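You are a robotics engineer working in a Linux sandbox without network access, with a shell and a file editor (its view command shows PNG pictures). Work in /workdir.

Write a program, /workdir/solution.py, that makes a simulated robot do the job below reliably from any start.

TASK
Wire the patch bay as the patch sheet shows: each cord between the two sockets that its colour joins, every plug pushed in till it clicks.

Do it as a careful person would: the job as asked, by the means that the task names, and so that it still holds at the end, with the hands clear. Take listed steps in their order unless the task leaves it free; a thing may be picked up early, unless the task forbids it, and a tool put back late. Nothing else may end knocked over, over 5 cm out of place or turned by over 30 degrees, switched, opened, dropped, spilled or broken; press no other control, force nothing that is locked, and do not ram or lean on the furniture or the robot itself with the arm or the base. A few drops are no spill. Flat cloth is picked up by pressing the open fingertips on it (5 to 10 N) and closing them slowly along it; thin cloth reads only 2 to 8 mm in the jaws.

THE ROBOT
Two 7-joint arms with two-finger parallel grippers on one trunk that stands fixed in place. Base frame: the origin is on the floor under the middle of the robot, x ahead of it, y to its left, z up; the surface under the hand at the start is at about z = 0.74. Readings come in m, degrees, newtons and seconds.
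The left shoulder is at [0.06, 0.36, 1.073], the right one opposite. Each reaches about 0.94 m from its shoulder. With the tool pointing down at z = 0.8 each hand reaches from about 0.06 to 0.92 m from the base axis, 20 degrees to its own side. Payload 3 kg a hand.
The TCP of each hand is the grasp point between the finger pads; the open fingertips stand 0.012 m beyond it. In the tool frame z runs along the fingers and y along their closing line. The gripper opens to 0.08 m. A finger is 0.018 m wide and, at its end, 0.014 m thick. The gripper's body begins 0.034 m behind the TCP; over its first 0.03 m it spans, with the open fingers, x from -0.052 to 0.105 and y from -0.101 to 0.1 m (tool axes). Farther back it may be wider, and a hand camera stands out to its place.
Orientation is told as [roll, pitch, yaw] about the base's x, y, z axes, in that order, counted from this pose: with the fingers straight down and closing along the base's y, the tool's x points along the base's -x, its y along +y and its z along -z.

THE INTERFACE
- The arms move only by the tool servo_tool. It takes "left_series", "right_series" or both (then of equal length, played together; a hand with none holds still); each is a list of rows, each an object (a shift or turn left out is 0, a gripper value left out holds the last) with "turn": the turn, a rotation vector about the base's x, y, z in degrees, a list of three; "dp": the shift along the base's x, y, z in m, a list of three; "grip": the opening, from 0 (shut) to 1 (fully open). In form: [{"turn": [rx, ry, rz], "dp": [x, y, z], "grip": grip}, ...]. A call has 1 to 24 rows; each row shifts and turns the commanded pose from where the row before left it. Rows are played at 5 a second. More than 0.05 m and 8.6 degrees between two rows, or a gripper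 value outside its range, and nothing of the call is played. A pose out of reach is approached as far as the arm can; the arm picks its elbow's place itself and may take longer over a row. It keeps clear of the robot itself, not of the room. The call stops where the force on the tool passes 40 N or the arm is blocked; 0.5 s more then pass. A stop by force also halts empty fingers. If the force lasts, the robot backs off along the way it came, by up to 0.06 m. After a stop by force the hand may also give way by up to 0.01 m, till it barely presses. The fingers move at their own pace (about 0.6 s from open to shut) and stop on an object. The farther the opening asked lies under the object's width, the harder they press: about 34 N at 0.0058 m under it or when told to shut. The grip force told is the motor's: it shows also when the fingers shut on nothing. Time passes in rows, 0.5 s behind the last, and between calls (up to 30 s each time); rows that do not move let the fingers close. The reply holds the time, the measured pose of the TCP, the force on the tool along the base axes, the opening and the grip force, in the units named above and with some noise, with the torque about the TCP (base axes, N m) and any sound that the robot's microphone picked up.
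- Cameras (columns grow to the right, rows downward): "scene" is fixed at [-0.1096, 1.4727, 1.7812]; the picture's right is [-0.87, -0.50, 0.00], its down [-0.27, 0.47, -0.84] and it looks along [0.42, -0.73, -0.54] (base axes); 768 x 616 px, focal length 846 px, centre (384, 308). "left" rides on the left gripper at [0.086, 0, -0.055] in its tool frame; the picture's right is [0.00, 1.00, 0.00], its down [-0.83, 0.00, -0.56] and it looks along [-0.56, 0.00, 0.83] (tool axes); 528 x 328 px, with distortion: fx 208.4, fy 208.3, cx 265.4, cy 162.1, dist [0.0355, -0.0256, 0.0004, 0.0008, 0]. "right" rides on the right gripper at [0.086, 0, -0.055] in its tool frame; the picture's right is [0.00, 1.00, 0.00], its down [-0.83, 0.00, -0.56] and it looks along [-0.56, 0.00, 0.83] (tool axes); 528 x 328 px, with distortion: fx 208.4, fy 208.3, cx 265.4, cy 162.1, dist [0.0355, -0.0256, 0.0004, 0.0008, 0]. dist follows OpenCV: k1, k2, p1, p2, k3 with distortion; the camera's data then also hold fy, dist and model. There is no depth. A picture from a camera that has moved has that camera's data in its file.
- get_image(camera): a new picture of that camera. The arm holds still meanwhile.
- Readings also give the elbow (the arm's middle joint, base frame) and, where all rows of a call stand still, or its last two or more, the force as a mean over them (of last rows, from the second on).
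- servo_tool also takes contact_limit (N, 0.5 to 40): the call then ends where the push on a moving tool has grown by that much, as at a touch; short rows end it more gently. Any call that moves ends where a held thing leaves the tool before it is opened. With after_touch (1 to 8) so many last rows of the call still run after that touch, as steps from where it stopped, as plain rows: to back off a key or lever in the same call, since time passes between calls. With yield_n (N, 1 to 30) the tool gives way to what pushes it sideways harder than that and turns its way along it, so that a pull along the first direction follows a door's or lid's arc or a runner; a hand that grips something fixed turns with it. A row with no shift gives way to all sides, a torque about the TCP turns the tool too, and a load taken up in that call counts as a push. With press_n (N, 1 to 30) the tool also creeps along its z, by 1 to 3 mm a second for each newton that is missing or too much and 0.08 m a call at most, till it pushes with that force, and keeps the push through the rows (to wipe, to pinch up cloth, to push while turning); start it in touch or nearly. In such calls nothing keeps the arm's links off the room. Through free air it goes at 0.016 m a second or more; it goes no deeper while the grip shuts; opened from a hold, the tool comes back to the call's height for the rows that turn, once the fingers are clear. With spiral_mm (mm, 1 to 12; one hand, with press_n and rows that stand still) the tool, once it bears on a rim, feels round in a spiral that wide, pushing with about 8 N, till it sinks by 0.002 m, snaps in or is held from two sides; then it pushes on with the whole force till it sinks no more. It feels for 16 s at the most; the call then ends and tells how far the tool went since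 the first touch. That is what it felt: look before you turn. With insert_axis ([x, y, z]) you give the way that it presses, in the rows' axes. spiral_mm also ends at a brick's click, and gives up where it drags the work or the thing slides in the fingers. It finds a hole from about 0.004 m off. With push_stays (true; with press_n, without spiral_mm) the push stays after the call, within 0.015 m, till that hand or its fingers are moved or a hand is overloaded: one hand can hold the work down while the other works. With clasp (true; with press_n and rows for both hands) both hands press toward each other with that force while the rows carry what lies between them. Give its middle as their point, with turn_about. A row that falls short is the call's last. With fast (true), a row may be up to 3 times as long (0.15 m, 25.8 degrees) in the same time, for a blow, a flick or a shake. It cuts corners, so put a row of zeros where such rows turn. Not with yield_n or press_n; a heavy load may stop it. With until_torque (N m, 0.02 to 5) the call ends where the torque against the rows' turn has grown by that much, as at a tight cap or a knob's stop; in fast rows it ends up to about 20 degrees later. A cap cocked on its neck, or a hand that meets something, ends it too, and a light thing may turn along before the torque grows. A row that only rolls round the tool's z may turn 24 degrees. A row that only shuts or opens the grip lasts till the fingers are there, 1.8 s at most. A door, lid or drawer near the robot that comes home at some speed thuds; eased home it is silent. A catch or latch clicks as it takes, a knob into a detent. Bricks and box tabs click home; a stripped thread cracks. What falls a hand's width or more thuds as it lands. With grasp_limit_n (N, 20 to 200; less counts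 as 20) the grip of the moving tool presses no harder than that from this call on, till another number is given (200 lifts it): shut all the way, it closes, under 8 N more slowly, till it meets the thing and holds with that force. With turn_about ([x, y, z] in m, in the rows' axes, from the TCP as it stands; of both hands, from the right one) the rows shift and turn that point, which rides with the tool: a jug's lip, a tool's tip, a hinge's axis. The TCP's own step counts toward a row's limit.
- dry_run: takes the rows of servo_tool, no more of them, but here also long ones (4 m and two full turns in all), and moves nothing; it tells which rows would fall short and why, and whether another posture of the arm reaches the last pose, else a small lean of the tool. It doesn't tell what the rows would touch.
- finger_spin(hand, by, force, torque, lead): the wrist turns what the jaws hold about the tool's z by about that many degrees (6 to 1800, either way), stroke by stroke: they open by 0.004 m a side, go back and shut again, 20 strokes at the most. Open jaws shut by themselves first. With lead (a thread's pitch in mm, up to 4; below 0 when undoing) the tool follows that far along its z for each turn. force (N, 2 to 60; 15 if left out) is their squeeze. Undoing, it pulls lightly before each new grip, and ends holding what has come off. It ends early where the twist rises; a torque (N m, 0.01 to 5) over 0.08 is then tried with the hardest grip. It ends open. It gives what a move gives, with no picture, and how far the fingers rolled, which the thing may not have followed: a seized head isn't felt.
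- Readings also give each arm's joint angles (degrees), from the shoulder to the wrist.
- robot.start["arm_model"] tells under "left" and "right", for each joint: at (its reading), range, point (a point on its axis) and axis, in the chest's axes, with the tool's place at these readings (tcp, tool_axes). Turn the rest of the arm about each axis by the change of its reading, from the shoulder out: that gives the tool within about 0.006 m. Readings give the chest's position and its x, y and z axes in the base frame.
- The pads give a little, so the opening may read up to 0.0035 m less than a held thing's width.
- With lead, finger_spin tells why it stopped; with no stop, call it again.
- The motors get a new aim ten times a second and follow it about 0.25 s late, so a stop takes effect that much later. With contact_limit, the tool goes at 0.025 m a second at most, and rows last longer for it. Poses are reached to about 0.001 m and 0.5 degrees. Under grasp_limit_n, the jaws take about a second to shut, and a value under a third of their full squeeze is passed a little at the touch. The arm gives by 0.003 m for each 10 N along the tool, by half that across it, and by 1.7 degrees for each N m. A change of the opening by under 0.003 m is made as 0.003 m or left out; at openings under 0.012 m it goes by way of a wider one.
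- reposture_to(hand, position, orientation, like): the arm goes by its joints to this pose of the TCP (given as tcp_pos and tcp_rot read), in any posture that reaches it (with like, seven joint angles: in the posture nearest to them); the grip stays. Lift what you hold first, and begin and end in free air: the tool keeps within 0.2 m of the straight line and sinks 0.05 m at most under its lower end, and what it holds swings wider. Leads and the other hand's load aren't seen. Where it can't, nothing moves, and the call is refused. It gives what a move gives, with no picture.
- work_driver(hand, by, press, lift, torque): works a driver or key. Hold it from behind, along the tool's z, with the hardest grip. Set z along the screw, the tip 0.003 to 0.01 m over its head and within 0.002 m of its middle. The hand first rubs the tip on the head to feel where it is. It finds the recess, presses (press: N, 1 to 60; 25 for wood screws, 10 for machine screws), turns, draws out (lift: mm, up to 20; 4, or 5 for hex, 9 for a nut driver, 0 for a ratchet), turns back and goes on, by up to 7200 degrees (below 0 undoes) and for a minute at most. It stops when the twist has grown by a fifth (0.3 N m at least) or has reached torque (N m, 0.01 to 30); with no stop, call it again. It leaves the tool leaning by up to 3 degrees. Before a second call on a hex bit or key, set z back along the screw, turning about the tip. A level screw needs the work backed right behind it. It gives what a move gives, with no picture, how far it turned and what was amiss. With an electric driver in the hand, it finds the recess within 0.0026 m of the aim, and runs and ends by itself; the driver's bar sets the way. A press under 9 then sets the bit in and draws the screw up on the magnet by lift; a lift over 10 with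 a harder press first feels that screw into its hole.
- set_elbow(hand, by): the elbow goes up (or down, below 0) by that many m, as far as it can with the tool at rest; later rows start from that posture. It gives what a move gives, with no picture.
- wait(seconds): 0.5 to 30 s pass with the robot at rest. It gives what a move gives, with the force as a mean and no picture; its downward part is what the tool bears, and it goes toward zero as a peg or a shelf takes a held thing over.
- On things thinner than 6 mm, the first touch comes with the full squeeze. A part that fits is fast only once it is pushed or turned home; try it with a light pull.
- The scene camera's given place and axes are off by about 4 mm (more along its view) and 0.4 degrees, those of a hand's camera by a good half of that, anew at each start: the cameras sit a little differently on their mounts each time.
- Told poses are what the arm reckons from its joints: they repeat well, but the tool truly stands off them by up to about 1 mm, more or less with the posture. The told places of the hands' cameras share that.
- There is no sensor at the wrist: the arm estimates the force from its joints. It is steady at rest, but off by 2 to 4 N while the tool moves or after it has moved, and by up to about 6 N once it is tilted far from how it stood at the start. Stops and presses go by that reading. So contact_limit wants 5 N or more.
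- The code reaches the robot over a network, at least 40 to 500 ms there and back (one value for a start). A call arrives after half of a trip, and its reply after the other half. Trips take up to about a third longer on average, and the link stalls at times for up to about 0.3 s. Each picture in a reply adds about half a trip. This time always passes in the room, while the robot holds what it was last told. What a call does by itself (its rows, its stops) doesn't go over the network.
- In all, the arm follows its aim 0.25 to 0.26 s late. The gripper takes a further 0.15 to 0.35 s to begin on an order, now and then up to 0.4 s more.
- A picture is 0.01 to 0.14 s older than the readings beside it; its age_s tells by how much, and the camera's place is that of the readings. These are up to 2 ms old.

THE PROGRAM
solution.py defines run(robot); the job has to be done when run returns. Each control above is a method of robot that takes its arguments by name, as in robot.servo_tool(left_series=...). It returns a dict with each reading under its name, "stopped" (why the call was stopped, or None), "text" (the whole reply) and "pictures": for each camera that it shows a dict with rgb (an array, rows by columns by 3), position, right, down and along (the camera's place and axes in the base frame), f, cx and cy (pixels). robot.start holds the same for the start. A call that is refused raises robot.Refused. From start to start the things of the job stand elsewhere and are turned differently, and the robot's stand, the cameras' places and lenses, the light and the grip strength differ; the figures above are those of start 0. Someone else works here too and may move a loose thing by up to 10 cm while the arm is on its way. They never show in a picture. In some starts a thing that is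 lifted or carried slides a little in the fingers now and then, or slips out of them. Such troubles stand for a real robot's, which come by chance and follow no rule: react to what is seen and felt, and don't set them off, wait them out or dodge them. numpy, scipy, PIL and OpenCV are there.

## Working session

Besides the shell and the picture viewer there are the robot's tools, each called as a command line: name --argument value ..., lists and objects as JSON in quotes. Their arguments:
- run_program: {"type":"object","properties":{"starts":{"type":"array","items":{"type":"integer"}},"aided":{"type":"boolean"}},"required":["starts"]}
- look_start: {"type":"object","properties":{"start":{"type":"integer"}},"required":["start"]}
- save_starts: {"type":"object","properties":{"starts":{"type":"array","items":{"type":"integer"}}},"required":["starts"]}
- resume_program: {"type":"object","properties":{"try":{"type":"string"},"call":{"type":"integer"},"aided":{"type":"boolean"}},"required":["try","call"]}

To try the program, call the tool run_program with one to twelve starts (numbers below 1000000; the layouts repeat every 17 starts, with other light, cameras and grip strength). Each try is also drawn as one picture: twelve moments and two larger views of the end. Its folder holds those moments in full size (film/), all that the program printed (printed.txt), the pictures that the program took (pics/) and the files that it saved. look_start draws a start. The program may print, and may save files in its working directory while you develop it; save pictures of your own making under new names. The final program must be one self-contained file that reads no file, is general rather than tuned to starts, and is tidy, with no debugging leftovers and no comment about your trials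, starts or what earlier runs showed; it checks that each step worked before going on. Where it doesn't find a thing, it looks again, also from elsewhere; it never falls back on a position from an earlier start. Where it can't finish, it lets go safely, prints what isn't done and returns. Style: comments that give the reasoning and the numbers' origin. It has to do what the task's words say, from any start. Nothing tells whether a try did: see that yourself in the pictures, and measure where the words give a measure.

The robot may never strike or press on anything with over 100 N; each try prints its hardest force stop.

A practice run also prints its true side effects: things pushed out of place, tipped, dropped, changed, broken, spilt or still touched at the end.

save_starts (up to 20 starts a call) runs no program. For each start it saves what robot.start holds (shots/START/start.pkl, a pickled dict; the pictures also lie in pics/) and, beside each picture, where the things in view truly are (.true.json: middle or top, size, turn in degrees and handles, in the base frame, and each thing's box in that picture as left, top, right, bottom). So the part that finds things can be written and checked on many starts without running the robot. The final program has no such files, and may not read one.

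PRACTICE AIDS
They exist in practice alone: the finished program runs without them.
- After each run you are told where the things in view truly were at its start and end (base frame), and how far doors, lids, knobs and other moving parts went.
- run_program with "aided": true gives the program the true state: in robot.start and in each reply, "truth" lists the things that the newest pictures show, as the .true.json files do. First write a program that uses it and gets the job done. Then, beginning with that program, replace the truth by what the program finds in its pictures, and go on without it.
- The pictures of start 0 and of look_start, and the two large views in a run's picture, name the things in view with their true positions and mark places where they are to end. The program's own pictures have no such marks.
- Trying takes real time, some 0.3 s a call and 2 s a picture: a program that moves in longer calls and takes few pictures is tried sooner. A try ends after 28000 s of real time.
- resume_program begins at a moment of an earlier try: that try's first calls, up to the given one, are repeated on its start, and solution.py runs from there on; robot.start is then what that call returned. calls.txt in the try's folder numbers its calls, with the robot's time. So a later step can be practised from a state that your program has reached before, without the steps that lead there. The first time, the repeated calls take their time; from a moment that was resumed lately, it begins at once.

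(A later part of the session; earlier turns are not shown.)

```bash
cd /workdir && cat src/70_rig.py dev/wrap.py dev/n.sh
```

```text
# ---------------------------------------------------------------------------
# Moving
# ---------------------------------------------------------------------------

class Setback(Exception):
    """A step did not work; the job looks again and has another go."""


TOUCH = 10                    # N: safely over the 2 to 6 N by which the force reading drifts
FREE_HEIGHT = 1.03            # TCP height that clears the sheet (1.005) and the cords' arches (1.0)


class Rig:
    """The robot, with its latest reading."""

    def __init__(self, robot):
        self.robot, self.reading = robot, robot.start
        self.arms = {hand: Arm(robot.start, hand) for hand in SIDE}
        self.mounts = {hand: np.zeros(6) for hand in SIDE}
        self.sounds = ""

    def call(self, control, **arguments):
        self.reading = getattr(self.robot, control)(**arguments)
        self.sounds += str(self.reading.get("heard", ""))
        return self.reading

    def pose(self, hand):
        return as_pose(hand, *tool_pose(self.reading, hand))

    def width(self, hand):
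        return self.reading[hand + "_gripper_width"]

    def picture(self, hand):
        picture = self.robot.get_image(camera=hand)["pictures"][hand]
        return View(picture, hand, self.reading, self.mounts[hand])

    def series(self, ways, step):
        """Rows that take the hands through their poses together. Yaw, pitch and roll change evenly, so a wrist never
        takes the long way round."""
        series = {hand: [] for hand in ways}
        stops = np.array([[self.pose(hand), *way] for hand, way in ways.items()]).swapaxes(0, 1)
        for here, goal in zip(stops, stops[1:]):
            metres, degrees = (np.linalg.norm(part, axis=1).max() for part in np.hsplit(goal - here, 2))
            count = int(np.ceil(max(metres / step, degrees / min(300 * step, 7.5), 1)))
            for hand, poses in zip(ways, np.linspace(here, goal, count + 1, axis=1)):
                axes = tool_axes(poses[:, 3:])
                turns = Rotation.from_matrix(axes[1:] @ axes[:-1].transpose(0, 2, 1)).as_rotvec(degrees=True)
                series[hand] += [{"dp": dp.tolist(), "turn": t.tolist()} for dp, t in zip(np.diff(poses[:, :3], axis=0), turns)]
        return series

    def play(self, ways, step=0.04, opening=None, **options):
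        """Play {hand: poses}; returns why it was stopped, or None."""
        series = self.series(ways, step)
        for rows in series.values():
            if opening is not None:
                rows[0]["grip"] = opening / FULL_OPENING
        for first in range(0, len(rows), 24):
            part = {hand + "_series": rows[first:first + 24] for hand, rows in series.items()}
            if stopped := self.call("servo_tool", **part, **options)["stopped"]:
                return stopped
        return None

    def servo(self, hand, *way, **options):
        return self.play({hand: way}, **options)

    def miss(self, hand, goal):
        """How far the hand is from a pose, a degree counting as 1 mm (as it does at a held plug's tip)."""
        here = self.pose(hand)
        turned = Rotation.from_matrix(tool_axes(here[3:]) @ tool_axes(goal[3:]).T).magnitude()
        return max(np.linalg.norm(here[:3] - goal[:3]), np.degrees(turned) / 1000)

    def go(self, ways, within=0.004, **options):
        """Go along ways that ought to be free."""
        stopped = self.play(ways, **options)
        for _ in range(2):
            if not stopped and (short := {h: way[-1:] for h, way in ways.items() if self.miss(h, way[-1]) > within}):
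                stopped = self.play(short, step=0.02)
        for hand, way in ways.items():
            if stopped or self.miss(hand, way[-1]) > within + 0.002:
                note("short", hand, self.pose(hand), way[-1], self.reading[hand + "_joint angles"])
                raise Setback(f"the {hand} hand did not arrive ({stopped or 'out of reach'})")

    def move(self, hand, *way, **options):
        self.go({hand: way}, **options)

    def set_opening(self, hand, opening):
        self.call("servo_tool", **{hand + "_series": [{"grip": opening / FULL_OPENING}]})

    def rise(self, hand, height):
        """Up to a height, the hand righting itself on the way so that the elbow doesn't fold up."""
        pose = self.pose(hand)
        if pose[2] < height - 0.005:
            goal = np.r_[pose[:2], height, pose[3], np.clip(pose[4], -15, 25), 0]
            self.servo(hand, goal, step=0.03)

    def travel(self, hand, goal, **options):
        """To a pose by way of the free height."""
        self.rise(hand, FREE_HEIGHT)
        if goal[2] > FREE_HEIGHT - 0.005:
            return self.move(hand, goal, **options)
        over = np.r_[goal[:2], FREE_HEIGHT, goal[3], np.clip(goal[4], -25, 35), goal[5]]
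        return self.move(hand, over, goal, **options)

    def unwind(self, hand):
        """With an empty hand: back to the plain posture, if the elbow or the wrist have crept round."""
        pose = self.pose(hand)
        joints = self.arms[hand].postures(pose[None])[0][0]
        if np.abs(joints - self.reading[hand + "_joint angles"]).max() > 20:
            self.rise(hand, FREE_HEIGHT + 0.06)               # the tool may sink 0.05 m on the way
            pose = self.pose(hand)
            try:
                self.call("reposture_to", hand=hand, position=pose[:3].tolist(), orientation=pose[:2:-1].tolist(),
                          like=joints.tolist())
            except self.robot.Refused:
                pass                                          # the posture in hand will do, if less well

    def park(self, hand):
        goal = np.array([0.36, 0.55 * SIDE[hand], 1.15, 0, 0, 0])
        if self.miss(hand, goal) > 0.02:
            self.travel(hand, goal, within=0.02, step=0.048)
            self.unwind(hand)

    def look_from(self, hand, camera, pitch, yaw=0):
        """A picture from a place of the camera; pitched less, and so looking further ahead, if that is out of reach."""
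        for tilt in pitch - np.arange(0, 41, 10):
            angles = np.array([yaw, tilt, 0])
            pose = np.r_[camera - tool_axes(angles) @ CAMERA_AT, angles]
            if self.arms[hand].strain(pose[None])[0] < 3:
                break
        self.rise(hand, min(FREE_HEIGHT, pose[2]))
        self.servo(hand, pose, step=0.048, opening=FULL_OPENING)
        return self.picture(hand)


# ---- development wrapper (not part of the final program) ----
import pickle as _pk, time as _time, traceback as _tb
np.set_printoptions(precision=4, suppress=True, linewidth=250)
_LOG = []; _R = [None]
def _fmt(x):
    if isinstance(x, (float, np.floating)): return '%.3g' % x
    if isinstance(x, np.ndarray): return '[' + ' '.join('%.4f' % v if abs(v) < 1 else '%.1f' % v for v in x.ravel()) + ']'
    if isinstance(x, (list, tuple)): return '(' + ', '.join(map(_fmt, x)) + ')'
    return str(x)
def note(*a):
    _R[0].out.write('#%d t%.0f ' % (len(_LOG), _R[0].t) + ' '.join(map(_fmt, a)) + '\n'); _R[0].out.flush()
def tag(rig, hand, tag, held):
    rig.robot.tag(tag, held); r = rig.robot.last
    if 'truth' in r:
        tcp, T = tool_pose(rig.reading, hand); mine = tcp + T @ held.at(0.008); A = np.c_[held.pin, [0, 1, 0], np.cross([0, 1, 0], held.pin)]
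        for t in r['truth']:
            if t['name'] == held.colour + ' cord plug' and np.linalg.norm(mine - t['centre']) < .025:
                note('  true', tag, np.round((t['centre'] - mine) @ T @ A * 1e3, 1), t.get('tilt'), round(angle_between(T @ held.pin, -UP)))
def truth(rig, colour, spot):
    for t in rig.robot.last.get('truth', []):
        if t['name'] == colour + ' cord plug' and np.linalg.norm(spot - t['centre']) < .15: note('  is', np.array(t['centre']) - spot, t.get('tilt'))
_SCENE = True; _LIMIT = 4; _N = [0]
class _Abort(Exception): pass
class _Rec:
    def __init__(s, robot):
        s.robot, s.start, s.Refused, s.t = robot, robot.start, robot.Refused, 0
        s.out = open('notes.txt', 'w'); s.f = open('log.pkl', 'wb'); _pk.dump(('start', {}, dict(robot.start)), s.f)
    def tag(s, tag, held): _pk.dump(('tag', dict(tag=tag, colour=held.colour, middle=held.middle, pin=held.pin), {}), s.f); s.f.flush()
    def __getattr__(s, name):
        def call(**k):
            r = s.last = getattr(s.robot, name)(**k); _LOG.append(name); s.t = r.get('time', s.t)
            if s.t > 1800: raise _Abort()
            d = dict(r); d.pop('text', None) if name != 'dry_run' else None
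            d['pictures'] = {c: dict(p, rgb=cv2.imencode('.png', p['rgb'])[1]) for c, p in r.get('pictures', {}).items()}
            _pk.dump((name, k, d), s.f); s.f.flush()
            if name == 'servo_tool' and (r['stopped'] or r.get('heard')) and 'press_n' not in k: note('  stop/sound', r['stopped'], r.get('heard'))
            return r
        return call
_run = run; _print = print
def print(*a):
    note('PRINT', *a); _N[0] += str(a[0]).startswith('Trying')
    if not str(a[0]).startswith('Trying'): _print(*a)
    if _N[0] > _LIMIT: raise _Abort()
def run(robot):
    _R[0] = _Rec(robot); t = _time.time()
    try: _run(_R[0])
    except _Abort: _print('aborted')
    except Exception: note(_tb.format_exc()); raise
    finally: note('real %.0f s' % (_time.time() - t))
#!/bin/bash
# n.sh run [from] [count]: condensed notes
grep -v "stop/sound.*force on the tool changed" /workdir/runs/$1*/notes.txt | sed -E 's/stopped in row [0-9]+ \((left|right) hand\): //; s/the force on the tool changed by as much as was asked; the commanded pose now lies on the row.s line, as far along as the tool got/TOUCH/; s/it sank and bears again, or is held from two sides; the commanded pose is now the measured one/SANK/; s/; the commanded pose is now the measured one//; s/(0\.[0-9]{3})[0-9]/\1/g; s/ -?0\.000/ 0/g; s/\b0\.([0-9])/.\1/g; s/true-mine mm //' | awk -v a=${2:-0} '{n=substr($1,2)+0; if (n>=a) print}' | grep -vE "${4:-XXXX}" | head -${3:-60} | cut -c1-230
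```

run_program --starts '[0,3,11,13]' --aided true

```text
start 0: the program ran to its end; ended at 348 s after 164 calls; force stops 0; side effects: pb blue a is still touched; pb blue cord is still touched; picture: runs/016_start0/film.png
truly, at the start (base frame, m): green patch cord middle [0.548, 0.263, 0.744]; green cord plug middle [0.44, 0.234, 0.747], turned 58.0 degrees; green cord plug middle [0.463, 0.269, 0.747], turned 63.0 degrees; red patch cord middle [0.63, 0.46, 0.743]; red cord plug middle [0.514, 0.408, 0.747], turned -76.0 degrees; red cord plug middle [0.503, 0.448, 0.747], turned 105.0 degrees; white patch cord middle [0.813, 0.55, 0.743]; white cord plug middle [0.686, 0.532, 0.747], turned 90.0 degrees; white cord plug middle [0.687, 0.574, 0.747], turned -92.0 degrees; blue patch cord middle [0.606, -0.113, 0.744]; blue cord plug middle [0.493, -0.139, 0.747], turned -68.0 degrees; blue cord plug middle [0.477, -0.101, 0.747], turned 113.0 degrees; orange patch cord middle [0.604, -0.218, 0.743]; orange cord plug middle [0.487, -0.268, 0.747], turned -77.0 degrees; orange cord plug middle [0.477, -0.228, 0.747], turned 104.0 degrees; yellow patch cord middle [0.585, -0.418, 0.743]
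truly, at the end (base frame, m): green patch cord middle [0.705, 0.091, 0.894]; green cord plug middle [0.632, 0.036, 0.796], turned -2.0 degrees; green cord plug middle [0.688, 0.122, 0.796], turned -45.0 degrees; red patch cord middle [0.63, 0.46, 0.743]; red cord plug middle [0.514, 0.408, 0.747], turned -76.0 degrees; red cord plug middle [0.503, 0.448, 0.747], turned 105.0 degrees; white patch cord middle [0.813, 0.55, 0.743]; white cord plug middle [0.686, 0.532, 0.747], turned 90.0 degrees; white cord plug middle [0.687, 0.574, 0.747], turned -92.0 degrees; blue patch cord middle [0.476, 0.064, 1.12]; blue cord plug middle [0.373, 0.065, 1.153], turned -114.0 degrees; blue cord plug middle [0.48, 0.068, 0.922], turned -153.0 degrees; orange patch cord middle [0.604, -0.218, 0.743]; orange cord plug middle [0.487, -0.268, 0.747], turned -77.0 degrees; orange cord plug middle [0.477, -0.228, 0.747], turned 104.0 degrees; yellow patch cord middle [0.585, -0.418, 0.743]
aborted

start 3: the program ran to its end; ended at 1035 s after 521 calls; force stops 0; side effects: none; picture: runs/016_start3/film.png
truly, at the start (base frame, m): green patch cord middle [0.703, 0.161, 0.744]; green cord plug middle [0.579, 0.139, 0.747], turned -114.0 degrees; green cord plug middle [0.596, 0.178, 0.747], turned -114.0 degrees; red patch cord middle [0.69, 0.292, 0.743]; red cord plug middle [0.575, 0.237, 0.747], turned -74.0 degrees; red cord plug middle [0.563, 0.277, 0.747], turned 107.0 degrees; white patch cord middle [0.654, 0.388, 0.743]; white cord plug middle [0.528, 0.364, 0.747], turned 92.0 degrees; white cord plug middle [0.527, 0.406, 0.747], turned -89.0 degrees; blue patch cord middle [0.632, -0.269, 0.743]; blue cord plug middle [0.523, -0.301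, 0.747], turned -63.0 degrees; blue cord plug middle [0.504, -0.264, 0.747], turned 117.0 degrees; orange patch cord middle [0.768, -0.425, 0.743]; orange cord plug middle [0.64, -0.419, 0.747], turned -102.0 degrees; orange cord plug middle [0.649, -0.378, 0.747], turned 79.0 degrees; yellow patch cord middle [0.657, -0.422, 0.744]
truly, at the end (base frame, m): green patch cord middle [0.703, -0.055, 0.898]; green cord plug middle [0.738, -0.029, 0.796], turned -64.0 degrees; green cord plug middle [0.682, -0.115, 0.796], turned 53.0 degrees; red patch cord middle [0.719, 0.052, 0.917]; red cord plug middle [0.682, 0.014, 0.796], turned 49.0 degrees; red cord plug middle [0.738, 0.101, 0.796], turned 177.0 degrees; white patch cord middle [0.7, -0.154, 0.816]; white cord plug middle [0.682, -0.2, 0.796], turned 21.0 degrees; white cord plug middle [0.599, -0.229, 0.752], turned -13.0 degrees; blue patch cord middle [0.759, -0.004, 0.895]; blue cord plug middle [0.738, -0.072, 0.796], turned 72.0 degrees; blue cord plug middle [0.682, 0.057, 0.796], turned 4.0 degrees; orange patch cord middle [0.676, -0.145, 0.906]; orange cord plug middle [0.682, -0.072, 0.796], turned -81.0 degrees; orange cord plug middle [0.738, -0.201, 0.796], turned 103.0 degrees; yellow patch cord middle [0.75, 0.09, 0.905]

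start 11: the program ran to its end; ended at 759 s after 362 calls; force stops 2, the hardest at 53 N; side effects: pb yellow a is still touched; pb yellow cord is still touched; pb yellow b does not stay where it was left; picture: runs/016_start11/film.png
truly, at the start (base frame, m): green patch cord middle [0.702, 0.227, 0.743]; green cord plug middle [0.578, 0.195, 0.747], turned 96.0 degrees; green cord plug middle [0.575, 0.237, 0.747], turned -86.0 degrees; red patch cord middle [0.594, 0.305, 0.743]; red cord plug middle [0.478, 0.251, 0.747], turned -75.0 degrees; red cord plug middle [0.467, 0.291, 0.747], turned 106.0 degrees; white patch cord middle [0.639, 0.447, 0.743]; white cord plug middle [0.522, 0.395, 0.747], turned 105.0 degrees; white cord plug middle [0.512, 0.436, 0.747], turned -76.0 degrees; blue patch cord middle [0.56, -0.325, 0.743]; blue cord plug middle [0.431, -0.311, 0.747], turned -120.0 degrees; blue cord plug middle [0.452, -0.274, 0.747], turned 61.0 degrees; orange patch cord middle [0.628, -0.379, 0.743]; orange cord plug middle [0.502, -0.401, 0.747], turned -90.0 degrees; orange cord plug middle [0.502, -0.359, 0.747], turned 91.0 degrees; yellow patch cord middle [0.513, -0.433, 0.743]
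truly, at the end (base frame, m): green patch cord middle [0.699, -0.121, 0.819]; green cord plug middle [0.707, -0.071, 0.747], turned -28.0 degrees; green cord plug middle [0.638, -0.029, 0.797], turned -118.0 degrees; red patch cord middle [0.593, 0.309, 0.743]; red cord plug middle [0.478, 0.251, 0.747], turned 114.0 degrees; red cord plug middle [0.467, 0.291, 0.747], turned 106.0 degrees; white patch cord middle [0.618, -0.146, 0.915]; white cord plug middle [0.638, -0.115, 0.796], turned 122.0 degrees; white cord plug middle [0.582, -0.201, 0.796], turned 3.0 degrees; blue patch cord middle [0.629, 0.013, 0.893]; blue cord plug middle [0.638, -0.072, 0.796], turned 166.0 degrees; blue cord plug middle [0.582, 0.057, 0.796], turned -53.0 degrees; orange patch cord middle [0.628, -0.379, 0.743]; orange cord plug middle [0.502, -0.401, 0.747], turned -90.0 degrees; orange cord plug middle [0.502, -0.359, 0.747], turned 91.0 degrees; yellow patch cord middle [0.549, 0.067, 1.113]
aborted

start 13: the program ran to its end; ended at 1022 s after 500 calls; force stops 1, the hardest at 40 N; side effects: none; picture: runs/016_start13/film.png
truly, at the start (base frame, m): green patch cord middle [0.509, 0.328, 0.743]; green cord plug middle [0.396, 0.284, 0.747], turned 93.0 degrees; green cord plug middle [0.41, 0.324, 0.747], turned 72.0 degrees; red patch cord middle [0.753, 0.504, 0.743]; red cord plug middle [0.626, 0.486, 0.747], turned -92.0 degrees; red cord plug middle [0.627, 0.528, 0.747], turned 89.0 degrees; white patch cord middle [0.681, 0.6, 0.743]; white cord plug middle [0.554, 0.586, 0.747], turned 87.0 degrees; white cord plug middle [0.557, 0.628, 0.747], turned -94.0 degrees; blue patch cord middle [0.609, -0.092, 0.746]; blue cord plug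 middle [0.491, -0.063, 0.747], turned -105.0 degrees; blue cord plug middle [0.5, -0.022, 0.747], turned -110.0 degrees; orange patch cord middle [0.544, -0.114, 0.744]; orange cord plug middle [0.434, -0.176, 0.747], turned 82.0 degrees; orange cord plug middle [0.419, -0.141, 0.747], turned 112.0 degrees; yellow patch cord middle [0.486, -0.191, 0.745]
truly, at the end (base frame, m): green patch cord middle [0.637, 0.156, 0.905]; green cord plug middle [0.582, 0.086, 0.796], turned -28.0 degrees; green cord plug middle [0.638, 0.171, 0.796], turned -46.0 degrees; red patch cord middle [0.635, 0.246, 0.914]; red cord plug middle [0.582, 0.215, 0.796], turned 27.0 degrees; red cord plug middle [0.638, 0.301, 0.796], turned -118.0 degrees; white patch cord middle [0.607, 0.061, 0.914]; white cord plug middle [0.638, 0.085, 0.796], turned 122.0 degrees; white cord plug middle [0.582, -0.001, 0.796], turned 15.0 degrees; blue patch cord middle [0.609, 0.159, 0.871]; blue cord plug middle [0.582, 0.257, 0.796], turned -51.0 degrees; blue cord plug middle [0.638, 0.128, 0.796], turned 105.0 degrees; orange patch cord middle [0.631, 0.088, 0.907]; orange cord plug middle [0.582, 0.128, 0.796], turned 106.0 degrees; orange cord plug middle [0.638, -0.001, 0.796], turned -52.0 degrees; yellow patch cord middle [0.666, 0.292, 0.873]
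aborted
```

```bash
cd /workdir && cat src/30_bay.py src/40_plug.py
```

```text
# ---------------------------------------------------------------------------
# The patch bay, and the cameras' mounts
# ---------------------------------------------------------------------------

BACK, FRONT = 0, 1            # rows; a socket is (row, column), column 0 at the robot's left
COLUMNS = 8
PITCH, ROW_GAP = 0.043, 0.056                 # socket spacing, measured in pictures like all sizes here
BAY_HALF = np.array([0.066, 0.185])           # half depth and half length of the case
BAY_TOP = TABLE + 0.048
LABEL_BAND = (0.044, 0.060)                   # distance of the cream label strips from the middle line
SOCKETS = list(itertools.product((BACK, FRONT), range(COLUMNS)))


class Frame:
    """A level frame: x points away from the robot, y to its left."""

    def __init__(self, x, y, z, yaw):
        self.origin, self.yaw, self.axes = np.array([x, y, z]), yaw, turn(UP, yaw)

    def world(self, local):
        return self.origin + np.asarray(local, float) @ self.axes.T

    def local(self, points):
        return (np.asarray(points, float) - self.origin) @ self.axes


class Bay(Frame):
    """The origin is the middle of the top face."""

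    def socket(self, socket):
        row, column = socket
        return self.world([(0.5 - row) * ROW_GAP, ((COLUMNS - 1) / 2 - column) * PITCH, 0])


def from_above(view, image, xs, ys, z):
    return view.look_up(image, grid(xs, ys, [z])[:, :, 0])


def find_bay(views):
    """Rough pose: a black case with two cream strips, matched in the pictures as seen from above."""
    step = 0.002
    xs, ys = np.arange(0.35, 0.95, step), np.arange(-0.45, 0.45, step)
    total, weight = 0, 1e-6
    for view in views:
        grey = view.rgb.mean(2)
        seen = from_above(view, view.free, xs, ys, BAY_TOP)
        table = np.median(grey[view.free > 0])
        total += seen * np.clip(from_above(view, grey, xs, ys, BAY_TOP) / table - 0.75, -0.25, 0.25) * 4
        weight += seen
    light = (total / np.maximum(weight, 1)).astype(np.float32)
    best = (0, None)
    patch = grid(np.arange(-90, 91) * step, np.arange(-110, 111) * step, [0])[:, :, 0]
    for yaw in np.arange(-35, 35.1, 1.0):
        x, y = np.abs(patch @ turn(UP, yaw)).transpose(2, 0, 1)[:2]
        strips = (x > LABEL_BAND[0]) & (x < LABEL_BAND[1]) & (y < COLUMNS * PITCH / 2)
        case = (x < BAY_HALF[0]) & (y < BAY_HALF[1])
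        rim = (x < BAY_HALF[0]) & (y < BAY_HALF[1] + 0.03) & ~case
        template = (strips * 2.0 - case + rim).astype(np.float32)
        score = cv2.filter2D(light, -1, template / np.abs(template).sum(), borderType=cv2.BORDER_CONSTANT)
        i, j = np.unravel_index(score.argmax(), score.shape)
        best = max(best, (score[i, j], Bay(xs[i], ys[j], BAY_TOP, yaw)), key=lambda b: b[0])
    return best[1] if best[0] > 0.4 else None


def find_socket(view, near, reach):
    """Pixel of the empty socket (a bright ring round a dark hole) within `reach` of a point, or None."""
    step, half = 0.0004, 28
    if (view.place - near)[2] < 0.45 * np.linalg.norm(view.place - near):
        return None                                               # too flat a view to centre a ring in
    span = np.arange(-half - round(reach / step), half + round(reach / step) + 1) * step
    xs, ys = near[0] + span, near[1] + span
    if from_above(view, view.free, xs[::6], ys[::6], near[2]).mean() < 0.97:
        return None
    grey = from_above(view, view.rgb.mean(2), xs, ys, near[2])
    dark = np.percentile(grey, 35)
    # The metal shines on one side only; clipping keeps that from pulling the centre.
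    ring = np.clip((grey - dark) / (0.9 * dark + 5), -0.3, 1).astype(np.float32)
    radius = np.linalg.norm(grid(*[np.arange(-half, half + 1) * step] * 2), axis=2)
    template = cv2.GaussianBlur(((radius < 0.0076) - 1.3 * (radius < 0.0033)).astype(np.float32), (0, 0), 2)
    score = cv2.matchTemplate(ring, template, cv2.TM_CCOEFF_NORMED)
    i, j = np.unravel_index(score.argmax(), score.shape)
    if score[i, j] < 0.7 or min(i, j) == 0 or max(i, j) == len(score) - 1:
        return None
    di, dj = [(a - c) / (2 * (a - 2 * b + c)) for a, b, c in (score[i - 1:i + 2, j], score[i, j - 1:j + 2])]
    return view.project([xs[half + i] + di * step, ys[half + j] + dj * step, near[2]])


PAD_MIDDLE = np.array([-0.0021, 0.046, 0.003])   # what the centroid of an open pad's outline stands for


def find_pads(view):
    """[(base-frame point, pixel)] of the open hand's black pads, where they stand against a light ground."""
    grey = cv2.GaussianBlur(view.rgb.mean(2), (0, 0), 0.7)
    found = []
    for sign in (1, -1):
        point = view.tcp + view.tool @ (PAD_MIDDLE * [1, sign, 1])
        u, v = np.round(view.project(point)).astype(int)
        patch = grey[v - 42:v + 43, u - 36:u + 37]
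        pad = np.percentile(patch[32:53, 29:44], 75)
        labels, _ = ndimage.label(ndimage.binary_opening(patch < 1.5 * pad, iterations=2))
        blob = labels == labels[42, 36]
        if 1450 < blob.sum() < 2150 and not (blob[[0, -1]].any() or blob[:, [0, -1]].any()):
            found.append((point, np.array(ndimage.center_of_mass(blob))[::-1] + [u - 36, v - 42]))
    return found


def fit_bay(bay, views):
    """Fit the bay and both cameras' mounts to the sockets and pads seen. Returns (bay, mounts) or None."""
    pads = [find_pads(view) for view in views]
    start = np.r_[bay.origin, bay.yaw, np.zeros(12)]
    # The cameras sit about 2 mm (more along the view) and 0.25 degrees off their told poses.
    prior = np.r_[1, 1, 0.001, 100, np.tile([0.002, 0.002, 0.004, 0.004, 0.004, 0.004], 2)]

    def unpack(x):
        mounts = {"left": x[4:10], "right": x[10:]}
        for view in views:
            view.remount(mounts[view.hand])
        return Bay(*x[:4]), mounts

    def misfit(x):
        trial, _ = unpack(x)
        errors = [(x - start) / prior]
        for view, sockets, marks in zip(views, seen, pads):
            pairs = [(trial.socket(s), pixel) for s, pixel in sockets] + marks
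            if pairs:
                points, pixels = map(np.array, zip(*pairs))
                errors.append((view.project(points) - pixels).ravel() / 0.8)
        return np.concatenate(errors)

    x = start
    for reach in (0.009, 0.004):
        bay, _ = unpack(x)
        seen = [[(s, pixel) for s in SOCKETS if (pixel := find_socket(view, bay.socket(s), reach)) is not None]
                for view in views]
        x = optimize.least_squares(misfit, x, x_scale=np.minimum(prior, 1), loss="soft_l1").x
    # Both end columns have to be seen, or the fit could sit a whole column off.
    columns = {s[1] for sockets in seen for s, _ in sockets}
    if len(columns) < COLUMNS or sum(map(len, seen)) < 24:
        return None
    fit_bay.debug = seen, pads, misfit(x)[16:]
    return unpack(x)


# ---------------------------------------------------------------------------
# Plugs
# ---------------------------------------------------------------------------

# Places along a plug, from the middle of its barrel towards the tip.
TIP, RING, SHOULDER, HEEL, TAIL = 0.045, 0.0356, 0.016, -0.016, -0.028       # RING is the pin's black insulator
PIN_LENGTH, SEATED_HEIGHT = TIP - SHOULDER, SHOULDER - TAIL
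BARREL, PIN = 0.007, 0.0032                   # radii
LYING = TABLE + BARREL                        # height of a plug's axis when it lies flat
TABLE_EXTENT = ((0.28, 1.0), (-0.85, 0.85))   # where plugs are looked for


class Plug:
    def __init__(self, colour, middle, pin, score=1.0):
        self.colour, self.middle, self.pin, self.score = colour, np.asarray(middle, float), unit(pin), score

    def at(self, along):
        return self.middle + np.multiply.outer(along, self.pin)


def local_median(grey, size):
    return cv2.medianBlur(np.clip(grey * 128, 0, 255).astype(np.uint8), size) / np.float32(128)


def table_brightness(view, grey, bare):
    """The table's grey round each pixel: a median over 0.07 m, which plugs and cords don't sway but shadows do."""
    size = 2 * int(np.clip(0.035 * view.focal[0] / (view.place[2] - TABLE), 15, 60)) + 1
    chequer = np.indices(grey.shape).sum(0) % 2 * 2           # as many lows as highs leave a median as it is
    median = local_median(np.where(bare, grey, chequer), size)
    enough = cv2.blur(bare.astype(np.float32), (size, size)) > 0.15
    return np.where(enough, np.clip(median, 0.45, 2), 1).astype(np.float32)


def add_evidence(view, bay, sheet):
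    """Give the view a map for each colour: +1 on that colour, -1 off it, 0 where the picture can't tell."""
    rgb = balanced(view)
    shares = colour_shares(rgb)
    coloured = np.minimum(sum(shares[colour] for colour in HUES), 1)
    _, y, z = np.moveaxis(view.on_plane(sheet, 0), 2, 0)
    known = (view.free > 0) & ~((np.abs(y) < SHEET_HALF_WIDTH + 0.005) & (z > SHEET_SPAN[0]) & (z < SHEET_SPAN[1]))
    top = np.abs(view.on_plane(bay, 2)[..., :2])
    case = (top < BAY_HALF + 0.002).all(2)
    # The label strips and the sockets' rings are as light as a white plug.
    printed = case & ((np.abs(top[..., 0] - np.mean(LABEL_BAND)) < np.ptp(LABEL_BAND) / 2 + 0.002)
                      | (np.hypot(top[..., 0] - ROW_GAP / 2, top[..., 1] % PITCH - PITCH / 2) < 0.009))
    view.grey = rgb.mean(2)
    table = table_brightness(view, view.grey, known & ~case & (coloured < 0.2) & (view.grey > 0.45))
    table[case] = 0.55                        # over the dark case, white in shade stands out as well
    # White is 1.6 times as light as the table on top, and about 1.2 times towards its flanks.
    shares["white"] = np.clip((view.grey / table - 1.05) / 0.3, 0, 1) * shares["grey"]
    view.evidence = {}
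    for colour in COLOURS:
        share = shares[colour]
        covered = np.clip(coloured - (share if colour in HUES else 0), 0, 1)      # another cord may lie on top
        signed = (2 * share - 1 + covered) * (known if colour in HUES else known & ~printed)
        view.evidence[colour] = cv2.GaussianBlur(np.clip(signed, -1, 1).astype(np.float32), (0, 0), 0.6)
    view.coloured, view.known = coloured, known.astype(np.float32)


WHITE_LIFT = 0.0035
# The outline of barrel and cone as (place along the plug, radius).
FLANK = np.array([(s, BARREL) for s in np.linspace(0.014, -0.014, 7)]
                 + [(-0.0185, 0.0052), (-0.022, 0.0043), (-0.0255, 0.0035)])


def outline_score(views, colour, middles, pins):
    """How well plugs at these poses match the pictures: about 0.8 for a plug, 0.35 for bare cord."""
    total = weight = 0
    along, radius = FLANK.T
    shown = middles
    if colour == "white":         # only its lit upper side stands out from the table
        shown, radius = middles + WHITE_LIFT * (UP - pins[:, 2:] * pins), radius * 0.92
    for view in views:
        sight = shown - view.place
        distance = np.linalg.norm(sight, axis=1, keepdims=True)
        sight = sight / distance
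        end_on = (sight * pins).sum(1, keepdims=True)
        across = unit(np.cross(pins, sight))
        ahead = unit(pins - end_on * sight)                       # the pin's direction in the picture
        rim = np.cross(across, pins) * -np.sign(end_on)           # the side of the shoulder that shows foremost
        margin = np.maximum(1.3 * distance / view.focal[0], 0.001)
        axis = shown[:, None] + along[:, None] * pins[:, None]
        inside, outside = [axis[:, ::2]], []
        for side in (1, -1):
            inside.append(axis + side * (radius - margin)[..., None] * across[:, None])
            outside.append(axis + side * (radius + margin)[..., None] * across[:, None])
            for spread in (0.7, 0.8, 0.9):
                edge = shown + SHOULDER * pins + radius[0] * (side * spread * across + np.sqrt(1 - spread ** 2) * rim)
                inside.append((edge - margin * ahead - side * 0.5 * margin * across)[:, None])
                outside.append((edge + margin * ahead)[:, None])
        inside, outside = np.concatenate(inside, 1), np.concatenate(outside, 1)
        values = view.look_up(view.evidence[colour], np.concatenate([inside, outside], 1))
        count = inside.shape[1]
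        nearness = 1 / distance.mean()                            # a nearer picture tells more
        total = total + nearness * (values[:, :count].mean(1) - values[:, count:].mean(1)) / 2
        weight += nearness
    slope = np.abs(pins[:, 2])
    lowest = np.minimum(middles[:, 2] - SHOULDER * slope - BARREL * np.sqrt(1 - np.minimum(slope, 1) ** 2),
                        middles[:, 2] + TIP * pins[:, 2])
    return total / weight - 30 * np.maximum(TABLE - 0.001 - lowest, 0)


def pin_score(views, plug):
    """0 to 1: a bare metal pin stands out ahead of the barrel, and ends at the tip."""
    scores = []
    for view in views:
        across = unit(np.cross(plug.pin, plug.middle - view.place))
        axis = plug.at(np.r_[np.linspace(0.021, 0.033, 5), 0.041, np.linspace(0.051, 0.057, 3)])
        strip = axis[:, None] + np.array([-6, -2, -1, 0, 1, 2, 6])[:, None] * 0.001 * across
        if view.look_up(view.known, axis).mean() < 0.7:
            continue
        grey = view.look_up(view.grey, strip)
        contrast = np.minimum(*[np.abs(grey[:, 1:-1] - grey[:, [k]]).max(1) for k in (0, -1)])
        metal = np.clip(contrast / 0.25 - 0.3, 0, 1) * (1 - view.look_up(view.coloured, axis))
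        scores.append(metal[:6].mean() * (1 - 0.7 * metal[6:].min()))
    return np.mean(scores) if scores else 0.5


def climb(score, start, spread, samples=160):
    """The best parameters near `start`: sample round the estimate, move to the best eighth, and narrow in."""
    random = np.random.default_rng(0)
    mean, spread = np.array(start, float), np.diag(spread)
    for _ in range(8):
        trials = mean + random.standard_normal((samples, len(mean))) @ spread
        best = trials[np.argsort(-score(trials))[:20]]
        steps, mean = best - (mean + best.mean(0)) / 2, best.mean(0)
        spread = np.linalg.cholesky(steps.T @ steps / len(best) * 1.2 + 1e-14 * np.eye(len(mean))).T
    return mean


def refine(views, plug, shift, tilt, level=False):
    """The best pose nearby; with `level` the plug keeps its height and slope."""
    def score(poses):
        return outline_score(views, plug.colour, poses[:, :3], unit(poses[:, 3:]))

    pose = climb(score, np.r_[plug.middle, plug.pin], np.outer([shift, tilt], [1, 1, not level]).ravel())
    return Plug(plug.colour, pose[:3], pose[3:], score(pose[None])[0])


def settle(views, plug):
    """The refined pose. A plug on the table lies flat, or on its shoulder and tip if the cord lifts its tail;
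    where one of these fits as well as the free pose, it is taken, since it is known much better."""
    plug = refine(views, plug, 0.003, 0.2)
    if plug.middle[2] < LYING + 0.007 and abs(plug.pin[2]) < 0.35:
        resting = max((refine(views, Plug(plug.colour, [*plug.middle[:2], LYING + SHOULDER * dip],
                                          unit(plug.pin * [1, 1, 0]) - dip * UP), 0.002, 0.05, level=True)
                       for dip in (0, 0.16)), key=lambda p: p.score + 0.1 * p.pin[2])
        if resting.score > plug.score - 0.025:
            return resting
    return plug


def barrel_seeds(views, colour):
    """Points where the colour is too thick for a cord in one picture and also shows in the others."""
    soft = [cv2.GaussianBlur(view.evidence[colour], (0, 0), 1.5) for view in views]
    heights = np.arange(LYING, TABLE + 0.2, 0.002)
    seeds = []
    for view, image in zip(views, soft):
        thickness = cv2.distanceTransform((view.evidence[colour] > 0).astype(np.uint8), cv2.DIST_L2, 5)
        thickness = cv2.GaussianBlur(thickness, (0, 0), 1.5)
        peaks = np.argwhere((thickness == ndimage.maximum_filter(thickness, 9)) & (thickness > 1.5))
        for v, u in peaks[np.argsort(-thickness[tuple(peaks.T)])][:40]:
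            points = np.array([view.at_height([u, v], z) for z in heights])
            radius = thickness[v, u] * ((points - view.place) @ view.axes[2]) / view.focal[0]
            fits = (radius > 0.003) & (radius < 0.011) & (points[:, 2] < view.place[2] - 0.05)
            for axis, (low, high) in enumerate(TABLE_EXTENT):
                fits &= (points[:, axis] > low) & (points[:, axis] < high)
            support = sum(other.look_up(values, points) for other, values in zip(views, soft) if other is not view)
            support = np.where(fits, support - 2 * (heights - LYING), -9)
            if support.max() > 0.3:
                seeds.append((support.max() + 200 * radius[support.argmax()], points[support.argmax()]))
    kept = []
    for _, point in sorted(seeds, key=lambda seed: -seed[0]):
        if all(np.linalg.norm(point - other) > 0.014 for other in kept):
            kept.append(point)
    return kept[:8]


def sphere(count):
    z = np.linspace(-1, 1, count)
    angle = np.arange(count) * np.pi * (3 - np.sqrt(5))
    return np.c_[np.sqrt(1 - z * z) * np.cos(angle), np.sqrt(1 - z * z) * np.sin(angle), z]


def showing(views, colour, point):
    """The views in which a plug at this point would be in sight."""
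    around = point + 0.015 * sphere(12)
    return [view for view in views if np.abs(view.look_up(view.evidence[colour], around)).mean() > 0.35]


def find_plugs(views, colour):
    """The plugs of a colour that at least two of the views show, the best match first."""
    directions = sphere(400)
    plugs = []
    for seed in barrel_seeds(views, colour):
        seen = showing(views, colour, seed)
        if len(seen) < 2 or any(np.linalg.norm(p.at([0.008, -0.008, -0.02]) - seed, axis=1).min() < 0.009 for p in plugs):
            continue
        pins = np.tile(directions, (3, 1))
        middles = seed + np.repeat([-0.006, 0, 0.006], len(directions))[:, None] * pins
        best = outline_score(seen, colour, middles, pins).argmax()
        first = settle(seen, Plug(colour, middles[best], pins[best]))
        # Barrel and cone are nearly alike end for end, so the other way round gets its own try.
        both = [first, settle(seen, Plug(colour, first.at(-0.004), -first.pin))]
        for plug in both:
            plug.debug = plug.score, pin_score(seen, plug)
            plug.score += 0.3 * (pin_score(seen, plug) - 1)
        plug = max(both, key=lambda p: p.score)
        if plug.score > 0.3:
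            plugs.append(plug)
    plugs.sort(key=lambda p: -p.score)
    return [p for i, p in enumerate(plugs) if all(np.linalg.norm(p.middle - q.middle) > 0.012 for q in plugs[:i])]


def find_hanging_white(views, spot):
    """Hanging, a white barrel is as grey as the table. What shows is its dark pin and the lit rim of its heel."""
    maps = []
    for view in views:
        ratio = cv2.GaussianBlur(view.grey, (0, 0), 0.6) / np.maximum(local_median(view.grey, 25), 0.6)
        plain = view.known * (1 - view.coloured) * (ndimage.minimum_filter(local_median(view.grey, 15), 9) > 0.65)
        maps.append([np.float32(plain * np.clip(x, 0, 1)) for x in ((0.9 - ratio) / 0.35, (ratio - 1.03) / 0.25)])
        view.evidence["white"] = np.float32(plain * np.clip(np.abs(ratio - 1) / 0.1 - 0.5, -0.5, 0.4))    # its faint cord

    def score(poses):
        middles, pins, total = poses[:, None, :3], unit(poses[:, None, 3:]), 0
        for view, (dark, light) in zip(views, maps):
            sight = unit(middles - view.place)
            across = unit(np.cross(pins, sight))
            near = np.cross(pins, across)
            hidden = BARREL * np.abs((sight * pins).sum(2) / (sight * near).sum(2))[..., None]    # by the barrel's rim
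            root, tip = middles + (SHOULDER + hidden) * pins, middles + TIP * pins
            bar = root + np.linspace(0.1, 0.9, 6)[:, None] * (tip - root)
            around = [bar + 1.6 * PIN * across, bar - 1.6 * PIN * across, root - 0.002 * pins, tip + 0.003 * pins]
            arc = np.radians(np.linspace(-80, 80, 7))[:, None]
            rim = middles + HEEL * pins + 0.0062 * (np.cos(arc) * near + np.sin(arc) * across)
            total = total + view.look_up(dark, bar).mean(1) - sum(view.look_up(dark, p).mean(1) for p in around) / 3
            total = total + (view.look_up(light, rim) - view.look_up(light, rim + 0.004 * pins)).mean(1)
        return total / (1.5 * len(views))

    points = (spot + grid(*[np.arange(-0.07, 0.07, 0.002)] * 2, np.arange(-0.055, 0.02, 0.003))).reshape(-1, 3)
    darkness = np.min([view.look_up(cv2.GaussianBlur(dark, (0, 0), 2), points) for view, (dark, _) in zip(views, maps)], 0)
    pins = np.tile(sphere(3000)[:400], (5, 1))                    # up to 43 degrees off plumb
    poses = np.c_[points[darkness.argmax()] - np.repeat(np.linspace(0.027, 0.043, 5), 400)[:, None] * pins, pins]
    pose = climb(score, poses[score(poses).argmax()], np.repeat([0.0015, 0.04], 3))
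    return Plug("white", pose[:3], pose[3:], score(pose[None])[0])


def standing_out(views, colour, mouth):
    """By how much a plug of that colour in a socket is short of home, or None if there is none."""
    heights = np.arange(-0.003, 0.024, 0.001)
    scores = outline_score(views, colour, mouth + np.outer(SHOULDER + heights, UP), np.tile(-UP, (len(heights), 1)))
    standing_out.debug = scores.max(), heights[scores.argmax()]
    return heights[scores.argmax()] if scores.max() > 0.3 else None


def off_axis(points, plug):
    """Distance of points from the plug's axis, between its tail and its tip."""
    along = np.clip((points - plug.middle) @ plug.pin, TAIL, TIP)
    return np.linalg.norm(points - plug.at(along), axis=1)


def follow_cord(views, plug):
    """The first 0.2 m of a hanging plug's cord, step by step: where the pictures show it, else towards plumb."""
    soft = [cv2.GaussianBlur(view.evidence[plug.colour], (0, 0), 1.2) for view in views]
    bends = 0.1 * grid(*[np.arange(-4, 5)] * 3).reshape(-1, 3)
    points, onward = [plug.at(TAIL)], -plug.pin
    for _ in range(25):
        ways = unit(onward + bends)
        seen = sum(view.look_up(image, points[-1] + 0.008 * ways) for view, image in zip(views, soft))
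        plumb = unit(np.r_[(plug.middle - points[-1])[:2], 0.08])
        best = ways[(seen - (bends ** 2).sum(1) + 2 * ways @ plumb).argmax()]
        points.append(points[-1] + 0.008 * best)
        onward = unit(onward + best)
    return np.array(points)


def trace_cords(first, second):
    """{colour: points in space, about 5 mm apart}: each pixel is put at the lowest height where both views agree."""
    heights = TABLE + np.arange(0, 0.27, 0.002)
    cords = {}
    for colour in COLOURS:
        pixels = np.argwhere(first.evidence[colour][::2, ::2] > 0.3)[:, ::-1] * 2
        if len(pixels) == 0:
            continue
        pixels = pixels[::1 + len(pixels) // 1500]
        rays = first.rays(pixels)
        rays = rays[rays[:, 2] < -0.4]
        points = first.place + rays[:, None] * ((heights - first.place[2]) / rays[:, 2:])[..., None]
        agree = second.look_up(second.evidence[colour], points) > 0.2
        begun = np.cumsum(agree, 1) > 0
        run = agree & (np.cumsum(begun & ~agree, 1) == 0)
        found = (run.sum(1) > 0) & (run.sum(1) < 25)          # a long run: the cord lies along the baseline
        points = (points * run[..., None]).sum(1)[found] / run.sum(1)[found, None]
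        for axis, (low, high) in enumerate(TABLE_EXTENT):
            points = points[(points[:, axis] > low) & (points[:, axis] < high)]
        cords[colour] = points[np.unique(np.round(points / 0.005), axis=0, return_index=True)[1]]
    return cords
```

```bash
cd /workdir && bash dev/n.sh 016_start3 0 150 " is \[|far|round"
```

```text
#29 t46 pick green (.868, .865) [.605 .173 .747] right [155.8 0 0] -90 .028 7.19
#33 t58 close .832 [-3.3 .314 0] .204
#36 t62 grip .012
#37 t62   true taken [-1.4 .700 -1.1] 90 90
#46 t83 hanging (([-4.4 13.5 4.2], [.421 -.294 -.857], .646))
#46 t83 take left [2.5 37.7 -36.1] -58 .015 3.63
#52 t94 grip .013
#53 t94   true taken [-7.3 .500 -1.1] 32 31
#68 t129 hanging (([45.1 3.2 6.1], [-.338 .026 -.940], .702))
#68 t129 take right [168.4 38.4 4.5] -58 .016 1.27
#73 t139 grip 0
#74 t139 PRINT Trying again: the right hand missed the green plug.
#84 t166 hanging (([34.6 -26.1 5.0], [-.226 .239 -.944], .59))
#84 t166 take right [154.9 40.7 -13.2] -58 .019 1.17
#90 t176 grip .013
#91 t176   true taken [-2.5 .600 -.800] 19 20
#91 t176 plan green (0, 3) left 90 -58 False 1.22 .04
#96 t185   true hover [-7.3 -.300 -.900] 1 0
#99 t189 peck 0 .010 (-2.3, -1.8, 3)
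#100 t193 press 24 SANK [.000 0 -.018 -.200 -.300 -.300] snap
#105 t205 plan green (1, 5) right 158 -58 False 1.41 .04
#109 t210   true hover [-3.2 .200 -.100] 1 0
#111 t214 peck 0 .010 (-.7, -1, 1.1)
#112 t218 press 24 SANK [.000 0 -.013 -.400 .200 -.300] snap
#122 t235 examine (((0, 3), (.823, .001)), ((1, 5), (.66, .003)))
#127 t241 pick blue (.836, .826) [.512 -.260 .747] left [-152.8 -16.0 0] -74 .028 3.25
#131 t252 close .81 [.407 1.0 0] .201
#134 t256 grip .013
#135 t256   true taken [1.7 -.300 -.200] 90 90
#145 t280 hanging (([-26.3 -14.0 -9.5], [.223 .044 -.973], .761))
#145 t280 take right [-31.3 49.4 16.9] -58 .022 .942
#150 t290 grip .013
#151 t290   true taken [-1.2 -.400 .900] 13 13
#151 t290 plan blue (0, 4) right -67.5 -58 False 1.63 .12
#156 t300   true hover [-1.1 .200 1.4] 0 0
#159 t304 peck 0 .010 (.5, -3, 1.6)
#160 t308 press 24 SANK [.001 0 -.012 -.300 1.8 -1.5] snap
#165 t318 plan blue (1, 1) left -165 -73.9 False 1.51 .06
#169 t323   true hover [1.7 0 -.800] 2 0
#172 t327 peck 0 .013 (.5, 2.9, 5.3)
#173 t337 press 24 SANK [-.001 0 -.012 7.3 1.3 6.9] snap
#182 t353 examine (((0, 4), (.804, .001)), ((1, 1), (.599, .002)))
#188 t363 pick white (.89, .88) [.538 .363 .747] left [-178.7 -24.0 0] -66 .028 1.4
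#191 t372 close .722 [2.7 .689 0] .333
#195 t377 grip .012
#196 t377   true taken [5.2 .500 -.100] 90 90
#205 t399 hanging (([-2.6 10.1 -16.1], [-.008 .032 -.999], .83))
#205 t399 take right [-49.6 51.1 13.6] -50 .016 1.53
#210 t409 grip .013
#211 t409   true taken [.200 0 -7.7] 8 9
#211 t409 plan white (0, 5) right -75 -50 False .228 .08
#216 t419   true hover [.700 -.500 -7.2] 1 0
#220 t424 peck 0 .026 (-.3, -2.5, -.5)
#223 t428 peck .004 .025 (-.2, -.1, -.6)
#227 t432 peck -.004 .028 (-.8, -2.9, -1.9)
#230 t436 peck .008 .026 (-.6, -2.6, -.5)
#233 t441 peck -.008 .012 (-3.4, 1.2, 2.8)
#234 t445 press 24 SANK [-.000 0 -.012 .600 -.300 1.0] snap
#237 t450   stop/sound None pop
#238 t453   stop/sound None thud
#239 t455 plan white (1, 7) left -172 -65.9 False .831 .06
#243 t460   true hover [5.6 .100 -1.1] 3 0
#245 t463 peck 0 .015 (-1.6, 3.5, 8.9)
#246 t480 press 24 None [-.001 .001 -.002 -.600 .100 3.1] None
#249 t485 grip .013
#250 t485   true taken [-1.6 .200 .200] 1 1
#251 t491 press 26 SANK [-.002 0 0 .700 .900 1.1] None
#252 t500 press 30 SANK [.002 0 -.010 -.200 2.3 .200] snap
#261 t516 examine (((0, 5), (.102, -.003)), ((1, 7), (.57, .008)))
#266 t520 pick yellow (.778, .767) [.554 -.363 .747] right [161.1 -24.0 0] -66 .028 3.5
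#269 t528 close .762 [-1.1 .300 0] .237
#272 t533 grip .012
#281 t553 hanging (([.708 -9.9 -16.7], [-.022 -.022 -.999], .771))
#281 t553 take left [91.6 51.2 2.1] -50 .015 1.35
#286 t564 grip .013
#287 t564 plan yellow (0, 1) left 67.5 -50 False .237 .08
#295 t579 peck 0 .011 (-2.2, -.8, 4.4)
#296 t586 press 24 SANK [-.001 0 -.013 -1.2 -1.1 -1.7] snap
#301 t597 plan yellow (1, 0) right 158 -65.9 False 1.17 .08
#309 t608 peck 0 .012 (-1.8, -1.9, 4.9)
#310 t618 press 24 SANK [-.001 0 -.012 -3.4 .800 -4.8] snap
#319 t635 examine (((0, 1), (.58, .001)), ((1, 0), (.519, .001)))
#324 t640 pick red (.835, .833) [.572 .279 .747] left [-164.0 -32.0 0] -58 .028 5.28
#327 t648 close .859 [1.2 .779 0] .444
#330 t652 grip .013
#331 t652   true taken [3.6 .400 -.200] 90 90
#340 t675 hanging ()
#340 t675 PRINT Trying again: the hanging red plug was not seen.
#349 t695 hanging (([2.7 9.9 -17.1], [.036 .041 -.998], .785))
#349 t695 take right [157.5 69.2 -8.1] -68 .023 1.09
#353 t706 grip .013
#354 t706   true taken [1.0 .700 1.3] 2 3
#354 t706 plan red (0, 0) left 67.5 -58.3 False .252 .08
#359 t716   true hover [3.0 -.800 -.400] 1 1
#361 t718 peck 0 .028 (-.8, .4, -1.1)
#363 t721 peck .004 .031 (-1.6, -.3, .3)
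#367 t725 peck -.004 .031 (-1.9, 0, 1.3)
#369 t728 peck .008 .030 (-1.7, 1.7, .2)
#371 t731 peck -.008 .031 (-1.8, 1.1, -.8)
#373 t734 peck .012 .028 (-1.9, .3, .9)
#376 t738 peck -.012 .027 (-2.2, 1.4, -.1)
#376 t738 PRINT Trying again: the red plug did not find its socket.
#391 t772 hanging (([-9.0 7.7 -14.6], [-.242 -.031 -.969], .775))
#391 t772 take left [85.2 62.9 11.3] -58 .014 2.12
#397 t784 grip .013
#398 t784   true taken [3.3 -.100 -.300] 7 7
#398 t784 plan red (0, 0) left 67.5 -58 False .251 .08
#403 t794   true hover [3.3 -.600 -.600] 1 0
#407 t799 peck 0 .019 (-1.4, .1, -1.9)
#408 t805 press 9 SANK [-.002 0 -.005 -1.8 .200 -1.7] None
#409 t814 press 24 SANK [.002 0 -.011 3.4 .700 4.2] snap
#414 t825 plan red (1, 2) right 188 -68 False 2.11 .1
#418 t830   true hover [.500 1.0 .900] 1 0
#422 t835 peck 0 .011 (-1.3, -.8, 3.5)
#423 t838 press 24 the arm was blocked (forearm on something outside) [-.000 0 -.007 .300 .300 .400] None
#426 t844 grip .013
#427 t844   true taken [6.4 .500 -.100] 1 0
#428 t848 press 26 SANK [-.000 0 -.005 -.900 1.1 -.900] snap
#439 t865 examine (((0, 0), (.641, .001)), ((1, 2), (.6, .001)))
#445 t874 pick orange (.721, .7) [.658 -.380 .747] right [168.1 -32.0 0] -58 .028 4.41
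#448 t882 close .766 [-.280 -.265 0] .712
#451 t886 grip .013
#452 t886   true taken [1.9 .500 0] 90 90
#461 t909 hanging (([8.2 -2.0 -17.1], [.058 -.001 -.998], .729))
#461 t909 take left [-179.8 71.4 .238] -68 .015 1.7
#466 t919 grip .013
#467 t919   true taken [-1.2 .700 -1.0] 3 4
#467 t919 plan orange (0, 7) right -67.5 -58 False .247 .08
#472 t930   true hover [2.2 -.400 0] 1 0
#476 t935 peck 0 .013 (-3.1, -1.1, 4.4)
#477 t944 press 24 SANK [-.001 0 -.013 3.1 -1.1 4.1] snap
#482 t954 plan orange (1, 4) left -188 -68 False 1.89 .1
#486 t959   true hover [-1.7 -.600 .200] 1 0
#490 t964 peck 0 .010 (-3.4, 1.6, 3.4)
#491 t979 press 24 SANK [-.000 .001 -.006 4.4 2.0 4.6] None
#494 t985 grip .013
#495 t985   true taken [7.8 0 -.300] 1 0
#496 t994 press 26 SANK [.000 0 -.007 1.5 .900 1.2] snap
#506 t1011 examine (((0, 7), (.641, .002)), ((1, 4), (.581, .003)))
#512 t1020 examine (((0, 3), (.813, .002)), ((1, 1), (.574, .001)), ((0, 1), (.665, .001)), ((1, 0), (.497, .002)), ((0, 0), (.621, .001)), ((1, 2), (.598, .001)))
#519 t1030 examine (((1, 5), (.741, .003)), ((0, 4), (.596, .001)), ((0, 5), (.126, -.003)), ((1, 7), (.63, .01)), ((0, 7), (.564, .001)), ((1, 4), (.523, .003)))
#521 t1036 real 2475 s
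```

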